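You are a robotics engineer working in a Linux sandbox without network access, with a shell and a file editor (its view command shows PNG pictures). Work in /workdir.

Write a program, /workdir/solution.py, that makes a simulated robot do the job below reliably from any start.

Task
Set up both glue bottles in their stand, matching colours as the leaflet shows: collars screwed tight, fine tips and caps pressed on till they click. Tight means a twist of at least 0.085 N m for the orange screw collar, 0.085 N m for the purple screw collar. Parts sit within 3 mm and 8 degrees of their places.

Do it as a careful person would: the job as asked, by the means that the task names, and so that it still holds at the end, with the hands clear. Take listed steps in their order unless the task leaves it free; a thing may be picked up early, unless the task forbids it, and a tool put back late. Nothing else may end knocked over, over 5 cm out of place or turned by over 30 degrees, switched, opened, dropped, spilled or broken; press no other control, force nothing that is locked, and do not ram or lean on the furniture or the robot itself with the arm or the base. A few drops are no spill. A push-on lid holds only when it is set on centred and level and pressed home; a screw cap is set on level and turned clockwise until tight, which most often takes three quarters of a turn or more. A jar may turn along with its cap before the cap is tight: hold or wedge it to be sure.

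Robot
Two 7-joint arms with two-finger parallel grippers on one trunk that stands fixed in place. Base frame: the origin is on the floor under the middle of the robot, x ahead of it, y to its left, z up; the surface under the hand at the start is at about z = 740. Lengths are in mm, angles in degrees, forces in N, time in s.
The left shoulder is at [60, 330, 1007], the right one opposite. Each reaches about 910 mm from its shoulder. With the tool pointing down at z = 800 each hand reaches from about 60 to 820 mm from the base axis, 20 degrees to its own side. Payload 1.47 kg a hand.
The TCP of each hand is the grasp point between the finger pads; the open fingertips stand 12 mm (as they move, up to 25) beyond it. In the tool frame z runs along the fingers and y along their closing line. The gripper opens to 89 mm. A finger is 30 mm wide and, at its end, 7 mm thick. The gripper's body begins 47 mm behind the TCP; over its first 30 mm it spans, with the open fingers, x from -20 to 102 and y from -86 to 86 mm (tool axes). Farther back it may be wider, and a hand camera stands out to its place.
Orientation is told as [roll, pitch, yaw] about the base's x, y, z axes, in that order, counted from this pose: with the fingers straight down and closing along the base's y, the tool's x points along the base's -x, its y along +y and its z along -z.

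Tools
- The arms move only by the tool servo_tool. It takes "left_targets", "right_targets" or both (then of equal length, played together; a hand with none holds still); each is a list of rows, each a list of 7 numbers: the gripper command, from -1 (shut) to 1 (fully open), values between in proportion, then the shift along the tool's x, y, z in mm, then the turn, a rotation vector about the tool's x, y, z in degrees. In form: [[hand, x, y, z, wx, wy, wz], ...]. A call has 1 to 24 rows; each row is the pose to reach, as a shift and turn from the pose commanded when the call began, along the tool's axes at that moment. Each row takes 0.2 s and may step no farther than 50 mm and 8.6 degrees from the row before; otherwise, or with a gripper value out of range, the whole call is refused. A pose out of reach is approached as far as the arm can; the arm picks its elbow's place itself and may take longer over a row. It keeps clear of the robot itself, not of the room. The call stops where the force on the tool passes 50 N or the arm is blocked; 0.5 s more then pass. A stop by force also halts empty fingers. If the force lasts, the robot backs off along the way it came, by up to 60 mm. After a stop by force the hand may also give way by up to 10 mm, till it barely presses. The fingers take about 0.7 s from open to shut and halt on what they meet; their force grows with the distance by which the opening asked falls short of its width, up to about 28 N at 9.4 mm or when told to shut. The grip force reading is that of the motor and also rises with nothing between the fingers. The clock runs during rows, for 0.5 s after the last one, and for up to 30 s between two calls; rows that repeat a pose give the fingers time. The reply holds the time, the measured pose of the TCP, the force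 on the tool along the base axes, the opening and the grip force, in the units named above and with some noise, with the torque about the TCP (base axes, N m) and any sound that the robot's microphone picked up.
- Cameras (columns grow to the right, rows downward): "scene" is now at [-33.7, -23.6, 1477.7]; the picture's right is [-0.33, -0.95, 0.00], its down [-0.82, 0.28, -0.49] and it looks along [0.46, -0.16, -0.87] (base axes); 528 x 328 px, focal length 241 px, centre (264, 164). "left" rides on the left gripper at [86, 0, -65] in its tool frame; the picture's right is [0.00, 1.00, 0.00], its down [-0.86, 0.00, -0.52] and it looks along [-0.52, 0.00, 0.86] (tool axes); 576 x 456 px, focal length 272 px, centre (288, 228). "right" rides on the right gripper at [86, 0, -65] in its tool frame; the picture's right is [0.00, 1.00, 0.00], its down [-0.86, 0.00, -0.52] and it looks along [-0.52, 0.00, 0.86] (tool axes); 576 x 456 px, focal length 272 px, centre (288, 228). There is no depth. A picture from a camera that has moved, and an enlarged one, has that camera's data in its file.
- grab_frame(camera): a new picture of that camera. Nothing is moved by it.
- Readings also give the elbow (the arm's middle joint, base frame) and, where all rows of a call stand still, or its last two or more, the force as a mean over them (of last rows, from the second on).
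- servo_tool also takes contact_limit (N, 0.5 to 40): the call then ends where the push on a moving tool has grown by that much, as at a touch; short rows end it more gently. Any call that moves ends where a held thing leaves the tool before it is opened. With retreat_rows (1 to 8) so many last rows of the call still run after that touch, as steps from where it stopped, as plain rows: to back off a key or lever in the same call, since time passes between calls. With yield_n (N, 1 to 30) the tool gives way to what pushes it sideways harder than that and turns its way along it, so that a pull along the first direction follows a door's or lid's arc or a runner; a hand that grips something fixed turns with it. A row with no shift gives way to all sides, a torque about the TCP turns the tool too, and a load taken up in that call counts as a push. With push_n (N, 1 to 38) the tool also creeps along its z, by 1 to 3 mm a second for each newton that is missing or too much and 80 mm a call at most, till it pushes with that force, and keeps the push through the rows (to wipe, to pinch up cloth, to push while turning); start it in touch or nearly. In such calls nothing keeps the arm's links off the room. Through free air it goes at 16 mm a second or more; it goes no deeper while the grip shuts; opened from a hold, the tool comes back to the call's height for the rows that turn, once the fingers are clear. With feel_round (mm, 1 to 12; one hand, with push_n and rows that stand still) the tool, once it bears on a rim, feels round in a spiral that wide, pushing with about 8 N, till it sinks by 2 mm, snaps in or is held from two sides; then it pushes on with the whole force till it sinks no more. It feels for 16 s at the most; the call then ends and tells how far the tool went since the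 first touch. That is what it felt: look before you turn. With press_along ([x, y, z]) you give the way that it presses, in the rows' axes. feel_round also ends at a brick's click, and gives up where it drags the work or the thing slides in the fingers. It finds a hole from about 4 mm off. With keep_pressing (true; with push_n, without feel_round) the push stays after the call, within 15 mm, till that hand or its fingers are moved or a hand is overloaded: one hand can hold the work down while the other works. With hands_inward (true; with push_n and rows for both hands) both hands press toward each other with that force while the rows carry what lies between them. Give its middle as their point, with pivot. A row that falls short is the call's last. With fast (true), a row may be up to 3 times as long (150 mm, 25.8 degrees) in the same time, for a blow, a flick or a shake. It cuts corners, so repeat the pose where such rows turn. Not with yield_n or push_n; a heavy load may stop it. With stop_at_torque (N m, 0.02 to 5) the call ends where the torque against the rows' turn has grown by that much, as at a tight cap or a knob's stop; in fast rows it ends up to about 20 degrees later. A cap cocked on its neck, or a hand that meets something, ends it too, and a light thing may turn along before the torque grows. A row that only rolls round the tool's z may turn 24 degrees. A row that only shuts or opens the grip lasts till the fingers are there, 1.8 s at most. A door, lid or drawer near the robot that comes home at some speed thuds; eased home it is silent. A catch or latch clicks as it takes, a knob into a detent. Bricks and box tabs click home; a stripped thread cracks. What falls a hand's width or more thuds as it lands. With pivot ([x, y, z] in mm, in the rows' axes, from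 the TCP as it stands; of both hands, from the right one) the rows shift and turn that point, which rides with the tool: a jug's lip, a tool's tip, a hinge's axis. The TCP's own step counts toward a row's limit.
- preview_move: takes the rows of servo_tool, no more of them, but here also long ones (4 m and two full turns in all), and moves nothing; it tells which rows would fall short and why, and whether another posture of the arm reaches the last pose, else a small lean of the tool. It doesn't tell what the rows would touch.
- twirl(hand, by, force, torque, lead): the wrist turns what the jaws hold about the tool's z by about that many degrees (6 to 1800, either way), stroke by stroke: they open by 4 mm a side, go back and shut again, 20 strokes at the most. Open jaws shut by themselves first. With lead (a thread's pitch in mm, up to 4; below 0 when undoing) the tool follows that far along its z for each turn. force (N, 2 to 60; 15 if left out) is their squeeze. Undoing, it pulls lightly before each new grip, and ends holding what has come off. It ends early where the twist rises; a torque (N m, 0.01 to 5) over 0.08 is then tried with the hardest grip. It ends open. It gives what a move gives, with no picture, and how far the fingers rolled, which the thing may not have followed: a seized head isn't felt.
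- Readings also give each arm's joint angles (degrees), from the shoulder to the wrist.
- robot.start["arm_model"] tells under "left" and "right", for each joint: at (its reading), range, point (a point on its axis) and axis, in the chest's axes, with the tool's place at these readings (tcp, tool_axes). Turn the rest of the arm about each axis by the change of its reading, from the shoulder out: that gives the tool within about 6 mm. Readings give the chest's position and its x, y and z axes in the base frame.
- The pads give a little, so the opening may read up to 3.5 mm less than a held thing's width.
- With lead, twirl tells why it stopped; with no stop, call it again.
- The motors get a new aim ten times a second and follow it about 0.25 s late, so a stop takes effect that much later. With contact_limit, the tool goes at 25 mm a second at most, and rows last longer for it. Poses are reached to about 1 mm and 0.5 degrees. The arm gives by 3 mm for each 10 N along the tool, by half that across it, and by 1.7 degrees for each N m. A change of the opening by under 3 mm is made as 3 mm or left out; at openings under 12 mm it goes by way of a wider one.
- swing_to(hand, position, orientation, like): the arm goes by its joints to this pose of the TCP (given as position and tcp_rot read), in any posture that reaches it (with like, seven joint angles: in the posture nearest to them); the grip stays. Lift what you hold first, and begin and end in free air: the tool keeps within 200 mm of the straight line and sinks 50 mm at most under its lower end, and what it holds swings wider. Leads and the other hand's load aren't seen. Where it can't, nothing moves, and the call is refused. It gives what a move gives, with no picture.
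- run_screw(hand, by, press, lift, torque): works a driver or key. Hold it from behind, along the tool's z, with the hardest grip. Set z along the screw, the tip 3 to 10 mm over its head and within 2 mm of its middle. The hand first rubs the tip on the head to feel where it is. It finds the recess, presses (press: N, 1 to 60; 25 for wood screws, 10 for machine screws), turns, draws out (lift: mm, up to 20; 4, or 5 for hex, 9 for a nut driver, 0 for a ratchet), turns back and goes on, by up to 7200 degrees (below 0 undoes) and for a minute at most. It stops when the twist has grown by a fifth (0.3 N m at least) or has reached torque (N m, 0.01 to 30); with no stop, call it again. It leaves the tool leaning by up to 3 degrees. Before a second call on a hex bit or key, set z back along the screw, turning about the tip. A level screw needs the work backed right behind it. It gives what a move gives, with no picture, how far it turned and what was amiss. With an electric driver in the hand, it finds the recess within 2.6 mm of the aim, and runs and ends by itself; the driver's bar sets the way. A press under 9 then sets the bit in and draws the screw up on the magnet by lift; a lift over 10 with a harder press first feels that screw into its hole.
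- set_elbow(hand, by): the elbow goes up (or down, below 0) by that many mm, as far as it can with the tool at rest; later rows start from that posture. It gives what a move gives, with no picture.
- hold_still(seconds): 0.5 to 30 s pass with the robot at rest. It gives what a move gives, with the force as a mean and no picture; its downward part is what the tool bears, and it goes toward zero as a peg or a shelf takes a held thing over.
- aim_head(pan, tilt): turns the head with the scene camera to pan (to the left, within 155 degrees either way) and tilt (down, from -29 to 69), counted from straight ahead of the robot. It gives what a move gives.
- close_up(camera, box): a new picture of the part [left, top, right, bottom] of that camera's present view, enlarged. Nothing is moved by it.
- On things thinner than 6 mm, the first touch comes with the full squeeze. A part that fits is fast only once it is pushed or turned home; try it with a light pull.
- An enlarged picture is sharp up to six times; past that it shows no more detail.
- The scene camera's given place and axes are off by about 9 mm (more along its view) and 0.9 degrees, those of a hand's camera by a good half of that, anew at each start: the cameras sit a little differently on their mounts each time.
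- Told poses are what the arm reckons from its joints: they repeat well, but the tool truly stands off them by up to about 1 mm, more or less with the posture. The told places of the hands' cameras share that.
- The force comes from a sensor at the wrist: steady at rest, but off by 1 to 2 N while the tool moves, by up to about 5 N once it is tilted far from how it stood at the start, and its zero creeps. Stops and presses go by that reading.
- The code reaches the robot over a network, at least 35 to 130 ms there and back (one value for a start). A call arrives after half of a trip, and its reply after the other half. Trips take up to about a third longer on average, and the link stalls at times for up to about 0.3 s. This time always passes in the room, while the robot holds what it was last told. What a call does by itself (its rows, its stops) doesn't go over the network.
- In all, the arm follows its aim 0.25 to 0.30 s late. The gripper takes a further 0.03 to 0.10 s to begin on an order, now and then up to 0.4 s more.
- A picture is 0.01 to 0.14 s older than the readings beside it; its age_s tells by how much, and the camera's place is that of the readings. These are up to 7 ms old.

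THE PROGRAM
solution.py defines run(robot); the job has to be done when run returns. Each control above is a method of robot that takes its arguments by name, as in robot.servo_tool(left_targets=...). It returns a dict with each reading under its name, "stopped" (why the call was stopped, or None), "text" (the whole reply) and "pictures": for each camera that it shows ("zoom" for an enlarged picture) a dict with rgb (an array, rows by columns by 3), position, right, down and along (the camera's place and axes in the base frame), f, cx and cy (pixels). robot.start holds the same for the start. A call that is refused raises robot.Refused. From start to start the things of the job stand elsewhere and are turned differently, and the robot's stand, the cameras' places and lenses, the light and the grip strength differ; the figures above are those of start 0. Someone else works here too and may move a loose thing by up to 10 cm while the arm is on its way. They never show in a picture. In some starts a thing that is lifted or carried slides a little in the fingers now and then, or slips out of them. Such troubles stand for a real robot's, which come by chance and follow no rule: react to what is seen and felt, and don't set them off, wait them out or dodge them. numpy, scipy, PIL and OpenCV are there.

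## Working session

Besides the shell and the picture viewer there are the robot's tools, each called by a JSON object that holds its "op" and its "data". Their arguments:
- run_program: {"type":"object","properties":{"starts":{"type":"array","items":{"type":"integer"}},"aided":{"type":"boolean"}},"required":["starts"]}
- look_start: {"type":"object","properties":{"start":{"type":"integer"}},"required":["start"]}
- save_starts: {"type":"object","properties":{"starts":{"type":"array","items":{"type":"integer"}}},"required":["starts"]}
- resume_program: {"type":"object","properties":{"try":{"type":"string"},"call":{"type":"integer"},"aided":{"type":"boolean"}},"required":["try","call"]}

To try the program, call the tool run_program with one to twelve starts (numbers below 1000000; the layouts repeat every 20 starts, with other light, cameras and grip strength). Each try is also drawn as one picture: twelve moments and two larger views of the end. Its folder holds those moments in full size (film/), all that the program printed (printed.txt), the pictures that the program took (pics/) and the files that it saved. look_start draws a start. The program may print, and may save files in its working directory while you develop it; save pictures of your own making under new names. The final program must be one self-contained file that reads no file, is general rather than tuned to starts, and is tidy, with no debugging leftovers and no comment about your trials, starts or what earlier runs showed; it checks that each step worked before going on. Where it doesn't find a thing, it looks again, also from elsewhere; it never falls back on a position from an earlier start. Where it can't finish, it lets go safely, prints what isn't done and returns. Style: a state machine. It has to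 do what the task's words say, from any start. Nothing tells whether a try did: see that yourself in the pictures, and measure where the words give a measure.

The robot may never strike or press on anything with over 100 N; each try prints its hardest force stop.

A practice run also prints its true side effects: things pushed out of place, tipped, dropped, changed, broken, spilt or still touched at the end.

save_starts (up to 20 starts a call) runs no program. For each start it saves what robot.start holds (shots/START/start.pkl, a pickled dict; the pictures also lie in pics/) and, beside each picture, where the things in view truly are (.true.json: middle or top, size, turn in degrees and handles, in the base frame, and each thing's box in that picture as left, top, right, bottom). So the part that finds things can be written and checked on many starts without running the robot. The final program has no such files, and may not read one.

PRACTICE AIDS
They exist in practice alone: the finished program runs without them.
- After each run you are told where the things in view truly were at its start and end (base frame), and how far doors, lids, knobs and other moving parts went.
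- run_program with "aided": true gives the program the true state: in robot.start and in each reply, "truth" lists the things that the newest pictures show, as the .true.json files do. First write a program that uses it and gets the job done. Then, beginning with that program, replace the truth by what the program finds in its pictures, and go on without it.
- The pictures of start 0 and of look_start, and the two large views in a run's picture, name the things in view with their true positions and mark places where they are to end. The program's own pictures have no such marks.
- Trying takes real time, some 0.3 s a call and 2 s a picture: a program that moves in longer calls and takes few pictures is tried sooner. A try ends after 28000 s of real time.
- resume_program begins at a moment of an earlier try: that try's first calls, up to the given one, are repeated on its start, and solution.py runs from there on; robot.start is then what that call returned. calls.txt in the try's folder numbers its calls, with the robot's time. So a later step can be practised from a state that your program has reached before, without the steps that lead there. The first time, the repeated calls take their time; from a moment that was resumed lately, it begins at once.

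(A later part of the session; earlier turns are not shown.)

{"op": "run_program", "data": {"starts": [1030,1031,1032,1033,1034,1035,1036,1037,1038,1039]}}

```text
start 1030: the program ran to its end; ended at 1150 s after 825 calls; force stops 0; side effects: none; picture: runs/046_start1030/film.png
truly, at the start (base frame, mm): orange label glue bottle middle [578.0, -176.0, 787.0], turned 60.0 degrees; purple label glue bottle middle [603.0, 227.0, 787.0], turned 150.0 degrees; orange screw collar middle [372.0, 84.0, 761.0], turned -143.0 degrees; orange fine tip middle [405.0, 161.0, 756.0], turned -131.0 degrees; orange tall cap middle [495.0, -132.0, 756.0], turned 80.0 degrees; purple screw collar middle [498.0, -174.0, 761.0], turned -136.0 degrees; purple fine tip middle [424.0, -263.0, 749.0], turned -138.0 degrees; purple tall cap middle [394.0, 287.0, 756.0], turned 73.0 degrees; glue bottle stand middle [530.0, 30.0, 763.0], turned -90.0 degrees; glue parts board middle [495.0, 30.0, 749.0], turned -90.0 degrees; glue bottle leaflet middle [794.0, -100.0, 873.0], turned -76.0 degrees
truly, at the end (base frame, mm): orange label glue bottle middle [528.0, 70.0, 793.0], turned -89.0 degrees; purple label glue bottle middle [529.0, -10.0, 793.0], turned -88.0 degrees; orange screw collar middle [528.0, 70.0, 832.0], turned -111.0 degrees; orange fine tip middle [528.0, 70.0, 854.0], turned -17.0 degrees; orange tall cap middle [529.0, 70.0, 862.0], turned 16.0 degrees; purple screw collar middle [529.0, -10.0, 832.0], turned 175.0 degrees; purple fine tip middle [529.0, -10.0, 854.0], turned -19.0 degrees; purple tall cap middle [529.0, -10.0, 862.0], turned 13.0 degrees; red foam heart middle [637.0, -539.0, 754.0], turned -90.0 degrees; foam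 sticker o middle [640.0, -605.0, 754.0], turned -90.0 degrees; foam sticker f middle [640.0, -473.0, 754.0], turned -90.0 degrees
the orange bottle is in its place
the purple bottle is in its place
the orange collar is in its place
the purple collar is in its place
the orange tip is in its place
the purple tip is in its place
the orange cap is in its place
the purple cap is in its place
the orange cap is in its place
both glue bottles are set up

start 1031: the program ran to its end; ended at 1286 s after 937 calls; force stops 0; side effects: none; picture: runs/046_start1031/film.png
truly, at the start (base frame, mm): orange label glue bottle middle [567.0, 76.0, 787.0], turned -60.0 degrees; purple label glue bottle middle [567.0, 232.0, 787.0], turned -1.0 degrees; orange screw collar middle [456.0, 346.0, 761.0], turned -23.0 degrees; orange fine tip middle [324.0, 272.0, 756.0], turned 139.0 degrees; orange tall cap middle [359.0, -75.0, 756.0], turned 102.0 degrees; purple screw collar middle [337.0, -208.0, 761.0], turned 13.0 degrees; purple fine tip middle [439.0, -112.0, 756.0], turned -2.0 degrees; purple tall cap middle [337.0, 154.0, 756.0], turned 124.0 degrees; glue bottle stand middle [480.0, 80.0, 763.0], turned -90.0 degrees; glue parts board middle [445.0, 80.0, 749.0], turned -90.0 degrees
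truly, at the end (base frame, mm): orange label glue bottle middle [479.0, 120.0, 793.0], turned 90.0 degrees; purple label glue bottle middle [479.0, 39.0, 793.0], turned 90.0 degrees; orange screw collar middle [479.0, 120.0, 832.0], turned -22.0 degrees; orange fine tip middle [479.0, 120.0, 854.0], turned 17.0 degrees; orange tall cap middle [479.0, 120.0, 862.0], turned 19.0 degrees; purple screw collar middle [479.0, 39.0, 832.0], turned -4.0 degrees; purple fine tip middle [479.0, 39.0, 854.0], turned -16.0 degrees; purple tall cap middle [479.0, 39.0, 862.0], turned 16.0 degrees; foam sticker o middle [590.0, -555.0, 754.0], turned -90.0 degrees; red foam heart middle [587.0, -489.0, 754.0], turned -90.0 degrees; foam sticker f middle [590.0, -423.0, 754.0], turned -90.0 degrees
the orange bottle is in its place
the purple bottle is in its place
the orange collar is in its place
the purple collar is in its place
the orange tip is in its place
the purple tip is in its place
PICK: the orange cap is not where it was
the orange cap is in its place
the purple cap is in its place
the orange cap is in its place
both glue bottles are set up

start 1032: the program ran to its end; ended at 1248 s after 911 calls; force stops 0; side effects: none; picture: runs/046_start1032/film.png
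truly, at the start (base frame, mm): orange label glue bottle middle [646.0, 2.0, 778.0], turned 79.0 degrees; purple label glue bottle middle [624.0, 78.0, 787.0], turned 24.0 degrees; orange screw collar middle [509.0, -183.0, 761.0], turned -11.0 degrees; orange fine tip middle [453.0, 258.0, 756.0], turned -49.0 degrees; orange tall cap middle [330.0, -40.0, 747.0], turned -51.0 degrees; purple screw collar middle [406.0, -196.0, 761.0], turned -131.0 degrees; purple fine tip middle [447.0, -208.0, 756.0], turned -35.0 degrees; purple tall cap middle [381.0, 217.0, 756.0], turned 13.0 degrees; glue bottle stand middle [530.0, -20.0, 763.0], turned -90.0 degrees; glue parts board middle [495.0, -20.0, 749.0], turned -90.0 degrees; foam sticker f middle [640.0, -523.0, 754.0], turned -90.0 degrees; red foam heart middle [637.0, -589.0, 754.0], turned -90.0 degrees; foam sticker p middle [718.0, -523.0, 754.0], turned -90.0 degrees
truly, at the end (base frame, mm): orange label glue bottle middle [531.0, 20.0, 793.0], turned -88.0 degrees; purple label glue bottle middle [530.0, -60.0, 793.0], turned 90.0 degrees; orange screw collar middle [531.0, 20.0, 832.0], turned -29.0 degrees; orange fine tip middle [531.0, 20.0, 854.0], turned -16.0 degrees; orange tall cap middle [531.0, 20.0, 862.0], turned 54.0 degrees; purple screw collar middle [530.0, -60.0, 832.0], turned -155.0 degrees; purple fine tip middle [530.0, -60.0, 854.0], turned -137.0 degrees; purple tall cap middle [530.0, -60.0, 862.0], turned -18.0 degrees; red foam heart middle [637.0, -589.0, 754.0], turned -90.0 degrees; foam sticker f middle [640.0, -523.0, 754.0], turned -90.0 degrees
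the orange bottle is in its place
the purple bottle is in its place
the orange collar is in its place
the purple collar is in its place
the orange tip is in its place
the purple tip is in its place
the orange cap is in its place
the purple cap is in its place
the orange cap is in its place
both glue bottles are set up

start 1033: the program ran to its end; ended at 1432 s after 1016 calls; force stops 0; side effects: none; picture: runs/046_start1033/film.png
truly, at the start (base frame, mm): orange label glue bottle middle [505.0, -230.0, 787.0], turned -38.0 degrees; purple label glue bottle middle [561.0, -83.0, 778.0], turned -61.0 degrees; orange screw collar middle [399.0, 369.0, 752.0], turned 177.0 degrees; orange fine tip middle [260.0, 161.0, 756.0], turned -173.0 degrees; orange tall cap middle [316.0, -96.0, 756.0], turned 104.0 degrees; purple screw collar middle [341.0, -319.0, 752.0], turned -151.0 degrees; purple fine tip middle [400.0, -170.0, 756.0], turned 108.0 degrees; purple tall cap middle [318.0, 288.0, 756.0], turned 26.0 degrees; glue bottle stand middle [430.0, 30.0, 763.0], turned -90.0 degrees; glue parts board middle [395.0, 30.0, 749.0], turned -90.0 degrees; glue bottle leaflet middle [708.0, 41.0, 873.0], turned -93.0 degrees
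truly, at the end (base frame, mm): orange label glue bottle middle [429.0, 70.0, 793.0], turned -88.0 degrees; purple label glue bottle middle [429.0, -11.0, 793.0], turned -89.0 degrees; orange screw collar middle [429.0, 70.0, 832.0], turned 176.0 degrees; orange fine tip middle [429.0, 70.0, 854.0], turned -19.0 degrees; orange tall cap middle [429.0, 70.0, 862.0], turned -15.0 degrees; purple screw collar middle [429.0, -11.0, 832.0], turned -153.0 degrees; purple fine tip middle [429.0, -11.0, 854.0], turned -18.0 degrees; purple tall cap middle [429.0, -11.0, 862.0], turned -132.0 degrees; red foam heart middle [537.0, -539.0, 754.0], turned -90.0 degrees; foam sticker o middle [540.0, -605.0, 754.0], turned -90.0 degrees; foam sticker f middle [540.0, -473.0, 754.0], turned -90.0 degrees; foam sticker c middle [618.0, -539.0, 754.0], turned -90.0 degrees; foam sticker n middle [618.0, -605.0, 754.0], turned -90.0 degrees; foam sticker p middle [618.0, -473.0, 754.0], turned -90.0 degrees
ALIGN: the orange bottle slipped out
the orange bottle is in its place
the purple bottle is in its place
the orange collar is in its place
the purple collar is in its place
the orange tip is in its place
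the purple tip is in its place
the orange cap is in its place
HAND_OVER: the purple cap slipped out
the purple cap is in its place
the orange cap is in its place
both glue bottles are set up

start 1034: the program ran to its end; ended at 1376 s after 1017 calls; force stops 0; side effects: none; picture: runs/046_start1034/film.png
truly, at the start (base frame, mm): orange label glue bottle middle [652.0, -135.0, 787.0], turned 18.0 degrees; purple label glue bottle middle [662.0, 125.0, 787.0], turned 154.0 degrees; orange screw collar middle [454.0, 174.0, 761.0], turned 88.0 degrees; orange fine tip middle [560.0, 184.0, 756.0], turned -155.0 degrees; orange tall cap middle [511.0, -222.0, 756.0], turned 78.0 degrees; purple screw collar middle [403.0, -162.0, 756.0], turned -59.0 degrees; purple fine tip middle [398.0, 150.0, 748.0], turned 180.0 degrees; purple tall cap middle [432.0, 72.0, 756.0], turned -154.0 degrees; glue bottle stand middle [580.0, -20.0, 763.0], turned -90.0 degrees; glue parts board middle [545.0, -20.0, 749.0], turned -90.0 degrees
truly, at the end (base frame, mm): orange label glue bottle middle [579.0, 20.0, 793.0], turned -88.0 degrees; purple label glue bottle middle [581.0, -60.0, 793.0], turned -90.0 degrees; orange screw collar middle [579.0, 20.0, 832.0], turned 110.0 degrees; orange fine tip middle [579.0, 20.0, 854.0], turned -44.0 degrees; orange tall cap middle [579.0, 20.0, 862.0], turned 17.0 degrees; purple screw collar middle [581.0, -60.0, 832.0], turned -136.0 degrees; purple fine tip middle [581.0, -60.0, 854.0], turned -23.0 degrees; purple tall cap middle [581.0, -60.0, 862.0], turned -17.0 degrees
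the orange bottle is in its place
the purple bottle is in its place
the orange collar is in its place
PICK: the purple collar is not where it was
the purple collar is in its place
the orange tip is in its place
the purple tip is in its place
the orange cap is in its place
the purple cap is in its place
the orange cap is in its place
both glue bottles are set up

start 1035: the program ran to its end; ended at 1149 s after 828 calls; force stops 0; side effects: none; picture: runs/046_start1035/film.png
truly, at the start (base frame, mm): orange label glue bottle middle [546.0, 145.0, 787.0], turned -23.0 degrees; purple label glue bottle middle [545.0, 211.0, 787.0], turned 108.0 degrees; orange screw collar middle [438.0, 345.0, 761.0], turned -14.0 degrees; orange fine tip middle [333.0, 394.0, 756.0], turned 15.0 degrees; orange tall cap middle [251.0, 153.0, 747.0], turned 152.0 degrees; purple screw collar middle [347.0, -22.0, 761.0], turned -161.0 degrees; purple fine tip middle [417.0, -121.0, 756.0], turned -16.0 degrees; purple tall cap middle [371.0, 340.0, 756.0], turned 28.0 degrees; glue bottle stand middle [480.0, 130.0, 763.0], turned -90.0 degrees; glue parts board middle [445.0, 130.0, 749.0], turned -90.0 degrees; glue bottle leaflet middle [718.0, 233.0, 873.0], turned -91.0 degrees; foam sticker f middle [590.0, -373.0, 754.0], turned -90.0 degrees
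truly, at the end (base frame, mm): orange label glue bottle middle [480.0, 170.0, 793.0], turned 88.0 degrees; purple label glue bottle middle [480.0, 90.0, 793.0], turned -87.0 degrees; orange screw collar middle [480.0, 170.0, 832.0], turned -12.0 degrees; orange fine tip middle [480.0, 170.0, 854.0], turned 16.0 degrees; orange tall cap middle [480.0, 170.0, 862.0], turned 8.0 degrees; purple screw collar middle [480.0, 90.0, 832.0], turned -112.0 degrees; purple fine tip middle [480.0, 90.0, 854.0], turned 18.0 degrees; purple tall cap middle [480.0, 90.0, 862.0], turned -16.0 degrees; foam sticker o middle [590.0, -505.0, 754.0], turned -90.0 degrees; red foam heart middle [587.0, -439.0, 754.0], turned -90.0 degrees; foam sticker f middle [590.0, -373.0, 754.0], turned -90.0 degrees
the orange bottle is in its place
the purple bottle is in its place
the orange collar is in its place
the purple collar is in its place
the orange tip is in its place
the purple tip is in its place
the orange cap is in its place
the purple cap is in its place
the orange cap is in its place
both glue bottles are set up

start 1036: the program ran to its end; ended at 1537 s after 1107 calls; force stops 0; side effects: none; picture: runs/046_start1036/film.png
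truly, at the start (base frame, mm): orange label glue bottle middle [570.0, -69.0, 787.0], turned -134.0 degrees; purple label glue bottle middle [529.0, 302.0, 787.0], turned -174.0 degrees; orange screw collar middle [440.0, 231.0, 761.0], turned -37.0 degrees; orange fine tip middle [432.0, 288.0, 756.0], turned -23.0 degrees; orange tall cap middle [356.0, -202.0, 756.0], turned 9.0 degrees; purple screw collar middle [301.0, 46.0, 756.0], turned -74.0 degrees; purple fine tip middle [445.0, 188.0, 756.0], turned -129.0 degrees; purple tall cap middle [363.0, 297.0, 756.0], turned -42.0 degrees; glue bottle stand middle [480.0, 30.0, 763.0], turned -90.0 degrees; glue parts board middle [445.0, 30.0, 749.0], turned -90.0 degrees
truly, at the end (base frame, mm): orange label glue bottle middle [480.0, 70.0, 793.0], turned 91.0 degrees; purple label glue bottle middle [479.0, -10.0, 793.0], turned -89.0 degrees; orange screw collar middle [480.0, 70.0, 832.0], turned -18.0 degrees; orange fine tip middle [480.0, 70.0, 854.0], turned -71.0 degrees; orange tall cap middle [480.0, 70.0, 862.0], turned -13.0 degrees; purple screw collar middle [479.0, -10.0, 832.0], turned -65.0 degrees; purple fine tip middle [479.0, -10.0, 854.0], turned 77.0 degrees; purple tall cap middle [479.0, -10.0, 862.0], turned -16.0 degrees; red foam heart middle [587.0, -539.0, 754.0], turned -90.0 degrees; foam sticker o middle [590.0, -605.0, 754.0], turned -90.0 degrees; foam sticker f middle [590.0, -473.0, 754.0], turned -90.0 degrees
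the orange bottle is in its place
the purple bottle is in its place
PICK: the orange collar is not where it was
the orange collar is in its place
the purple collar is in its place
ALIGN: the orange tip slipped out
the orange tip is in its place
ALIGN: the purple tip slipped out
the purple tip is in its place
the orange cap is in its place
the purple cap is in its place
the orange cap is in its place
both glue bottles are set up

start 1037: the program ran to its end; ended at 1259 s after 853 calls; force stops 0; side effects: none; picture: runs/046_start1037/film.png
truly, at the start (base frame, mm): orange label glue bottle middle [658.0, -60.0, 787.0], turned 180.0 degrees; purple label glue bottle middle [650.0, 297.0, 778.0], turned 63.0 degrees; orange screw collar middle [455.0, 114.0, 761.0], turned 178.0 degrees; orange fine tip middle [395.0, -29.0, 745.0], turned 176.0 degrees; orange tall cap middle [424.0, -242.0, 756.0], turned 50.0 degrees; purple screw collar middle [401.0, -131.0, 752.0], turned 70.0 degrees; purple fine tip middle [533.0, 145.0, 756.0], turned 73.0 degrees; purple tall cap middle [461.0, 255.0, 756.0], turned -70.0 degrees; glue bottle stand middle [580.0, -20.0, 763.0], turned -90.0 degrees; glue parts board middle [545.0, -20.0, 749.0], turned -90.0 degrees
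truly, at the end (base frame, mm): orange label glue bottle middle [581.0, 21.0, 793.0], turned 91.0 degrees; purple label glue bottle middle [580.0, -59.0, 793.0], turned 90.0 degrees; orange screw collar middle [581.0, 21.0, 832.0], turned -145.0 degrees; orange fine tip middle [581.0, 21.0, 854.0], turned 135.0 degrees; orange tall cap middle [581.0, 21.0, 862.0], turned 17.0 degrees; purple screw collar middle [580.0, -59.0, 832.0], turned 68.0 degrees; purple fine tip middle [580.0, -59.0, 854.0], turned 21.0 degrees; purple tall cap middle [580.0, -59.0, 862.0], turned 15.0 degrees
the orange bottle is in its place
the purple bottle is in its place
the orange collar is in its place
the purple collar is in its place
the orange tip is in its place
the purple tip is in its place
the orange cap is in its place
the purple cap is in its place
the orange cap is in its place
both glue bottles are set up

start 1038: the program ran to its end; ended at 1336 s after 908 calls; force stops 0; side effects: none; picture: runs/046_start1038/film.png
truly, at the start (base frame, mm): orange label glue bottle middle [594.0, -106.0, 787.0], turned 133.0 degrees; purple label glue bottle middle [600.0, 242.0, 787.0], turned 2.0 degrees; orange screw collar middle [375.0, 39.0, 761.0], turned 86.0 degrees; orange fine tip middle [432.0, 341.0, 747.0], turned -105.0 degrees; orange tall cap middle [404.0, -108.0, 756.0], turned -20.0 degrees; purple screw collar middle [527.0, -145.0, 761.0], turned 172.0 degrees; purple fine tip middle [362.0, 102.0, 749.0], turned 114.0 degrees; purple tall cap middle [439.0, 179.0, 756.0], turned -70.0 degrees; glue bottle stand middle [530.0, 30.0, 763.0], turned -90.0 degrees; glue parts board middle [495.0, 30.0, 749.0], turned -90.0 degrees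; glue bottle leaflet middle [813.0, 63.0, 873.0], turned -98.0 degrees
truly, at the end (base frame, mm): orange label glue bottle middle [530.0, 71.0, 793.0], turned 91.0 degrees; purple label glue bottle middle [530.0, -9.0, 793.0], turned 90.0 degrees; orange screw collar middle [530.0, 71.0, 832.0], turned 128.0 degrees; orange fine tip middle [530.0, 71.0, 854.0], turned 0.0 degrees; orange tall cap middle [530.0, 71.0, 862.0], turned 18.0 degrees; purple screw collar middle [530.0, -9.0, 832.0], turned 143.0 degrees; purple fine tip middle [530.0, -9.0, 854.0], turned -14.0 degrees; purple tall cap middle [530.0, -9.0, 862.0], turned 16.0 degrees; red foam heart middle [637.0, -539.0, 754.0], turned -90.0 degrees; foam sticker o middle [640.0, -605.0, 754.0], turned -90.0 degrees; foam sticker f middle [640.0, -473.0, 754.0], turned -90.0 degrees
the orange bottle is in its place
the purple bottle is in its place
the orange collar is in its place
the purple collar is in its place
the orange tip is in its place
HAND_OVER: the purple tip cannot be handed over as it is held
the purple tip is in its place
the orange cap is in its place
the purple cap is in its place
the orange cap is in its place
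both glue bottles are set up

start 1039: the program ran to its end; ended at 1168 s after 833 calls; force stops 0; side effects: none; picture: runs/046_start1039/film.png
truly, at the start (base frame, mm): orange label glue bottle middle [509.0, -158.0, 787.0], turned 162.0 degrees; purple label glue bottle middle [506.0, 115.0, 787.0], turned -29.0 degrees; orange screw collar middle [282.0, -20.0, 761.0], turned 29.0 degrees; orange fine tip middle [413.0, 232.0, 756.0], turned -160.0 degrees; orange tall cap middle [213.0, -149.0, 747.0], turned 141.0 degrees; purple screw collar middle [278.0, -135.0, 761.0], turned 66.0 degrees; purple fine tip middle [397.0, -335.0, 747.0], turned 168.0 degrees; purple tall cap middle [411.0, 164.0, 756.0], turned 1.0 degrees; foam sticker f middle [540.0, -523.0, 754.0], turned -90.0 degrees; red foam heart middle [537.0, -589.0, 754.0], turned -90.0 degrees; foam sticker p middle [618.0, -523.0, 754.0], turned -90.0 degrees; foam sticker o middle [540.0, -655.0, 754.0], turned -90.0 degrees; glue bottle stand middle [430.0, -20.0, 763.0], turned -90.0 degrees; foam sticker c middle [618.0, -589.0, 754.0], turned -90.0 degrees; glue bottle leaflet middle [674.0, -12.0, 873.0], turned -97.0 degrees; glue parts board middle [395.0, -20.0, 749.0], turned -90.0 degrees
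truly, at the end (base frame, mm): orange label glue bottle middle [431.0, 20.0, 793.0], turned -93.0 degrees; purple label glue bottle middle [430.0, -58.0, 793.0], turned 91.0 degrees; orange screw collar middle [431.0, 20.0, 832.0], turned -120.0 degrees; orange fine tip middle [431.0, 20.0, 854.0], turned 45.0 degrees; orange tall cap middle [431.0, 20.0, 862.0], turned 128.0 degrees; purple screw collar middle [430.0, -58.0, 832.0], turned 28.0 degrees; purple fine tip middle [430.0, -58.0, 854.0], turned 0.0 degrees; purple tall cap middle [430.0, -58.0, 862.0], turned 169.0 degrees; red foam heart middle [537.0, -589.0, 754.0], turned -90.0 degrees; foam sticker f middle [540.0, -523.0, 754.0], turned -90.0 degrees; foam sticker o middle [540.0, -655.0, 754.0], turned -90.0 degrees; foam sticker c middle [618.0, -589.0, 754.0], turned -90.0 degrees; foam sticker p middle [618.0, -523.0, 754.0], turned -90.0 degrees; foam sticker n middle [618.0, -655.0, 754.0], turned -90.0 degrees
the orange bottle is in its place
the purple bottle is in its place
the orange collar is in its place
the purple collar is in its place
the orange tip is in its place
the purple tip is in its place
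the orange cap is in its place
the purple cap is in its place
the orange cap is in its place
both glue bottles are set up
```

```bash
cd /workdir && for r in runs/043_* runs/045_* runs/046_*; do cmp -s solution.py $r/solution.py || echo "DIFFERS $r"; done; grep -cE "truth|DEV|pickle|open\(" solution.py
R="runs/043_*/printed.txt runs/045_*/printed.txt runs/046_*/printed.txt"
echo "finished: $(grep -l 'both glue bottles are set up' $R | wc -l) of $(ls $R | wc -l)"
echo "slips: $(cat $R | grep -c 'slipped out') in $(grep -l 'slipped out' $R | wc -l) tries"
cat $R | grep -E "^[A-Z_]+:" | sed -E 's/^[A-Z_]+: the (orange|purple) (bottle|collar|tip|cap) //' | sort | uniq -c
python - <<'E'
import glob,cv2,numpy as np,os
ims=[]
for r in sorted(glob.glob('runs/04[356]_*')):
    z=sorted(glob.glob(r+'/pics/*zoom.png'),key=lambda f:int(os.path.basename(f).split('_')[0]))
    im=cv2.resize(cv2.imread(z[-1]),(252,200),interpolation=cv2.INTER_AREA)[::-1,::-1].copy(); cv2.putText(im,r[-4:],(4,16),0,.55,(0,140,0),2); ims.append(im)
cv2.imwrite('v/ends.png',np.vstack([np.hstack(ims[i:i+7]) for i in range(0,21,7)]))
E
```

```text
0
finished: 21 of 21
slips: 9 in 6 tries
      1 cannot be handed over as it is held
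      1 does not come into line
      1 does not go into its socket
      8 is not where it was
      9 slipped out
```

View /workdir/v/ends.png

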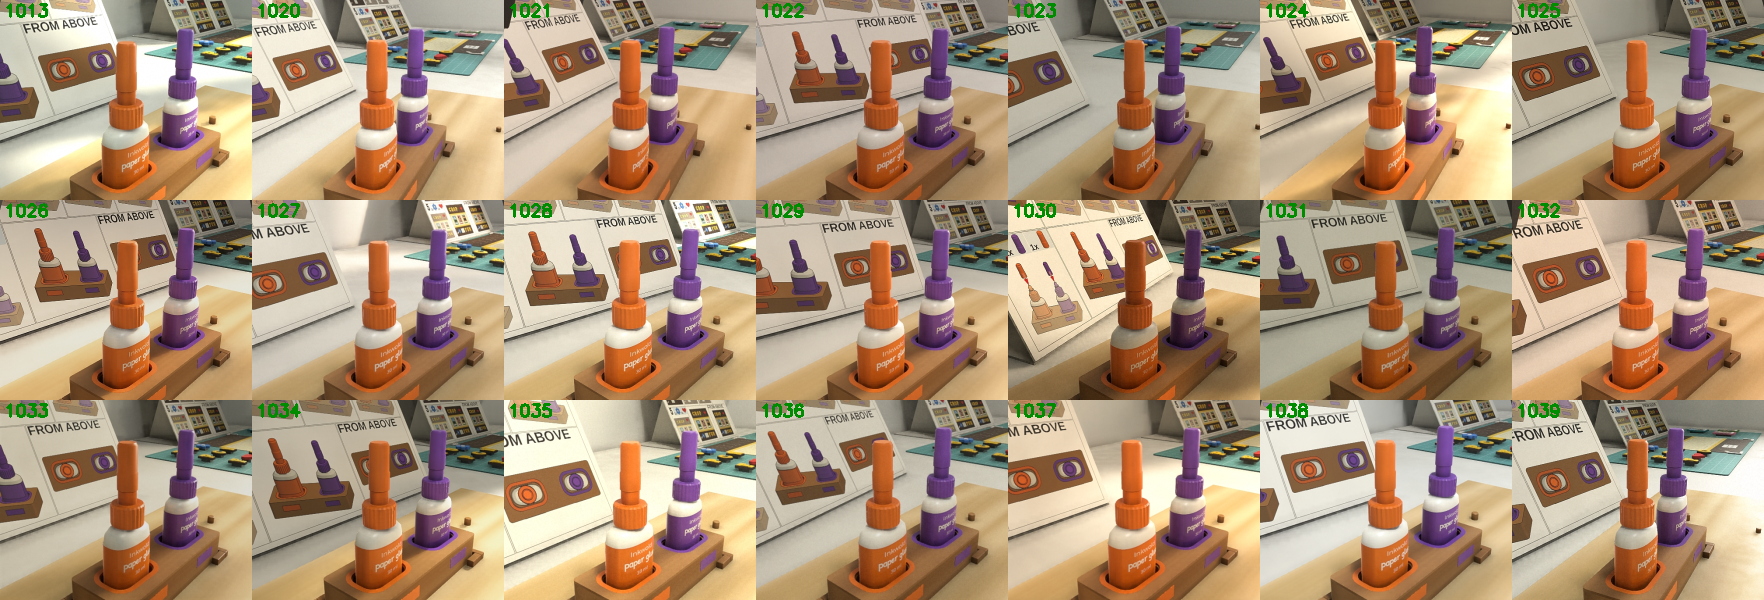

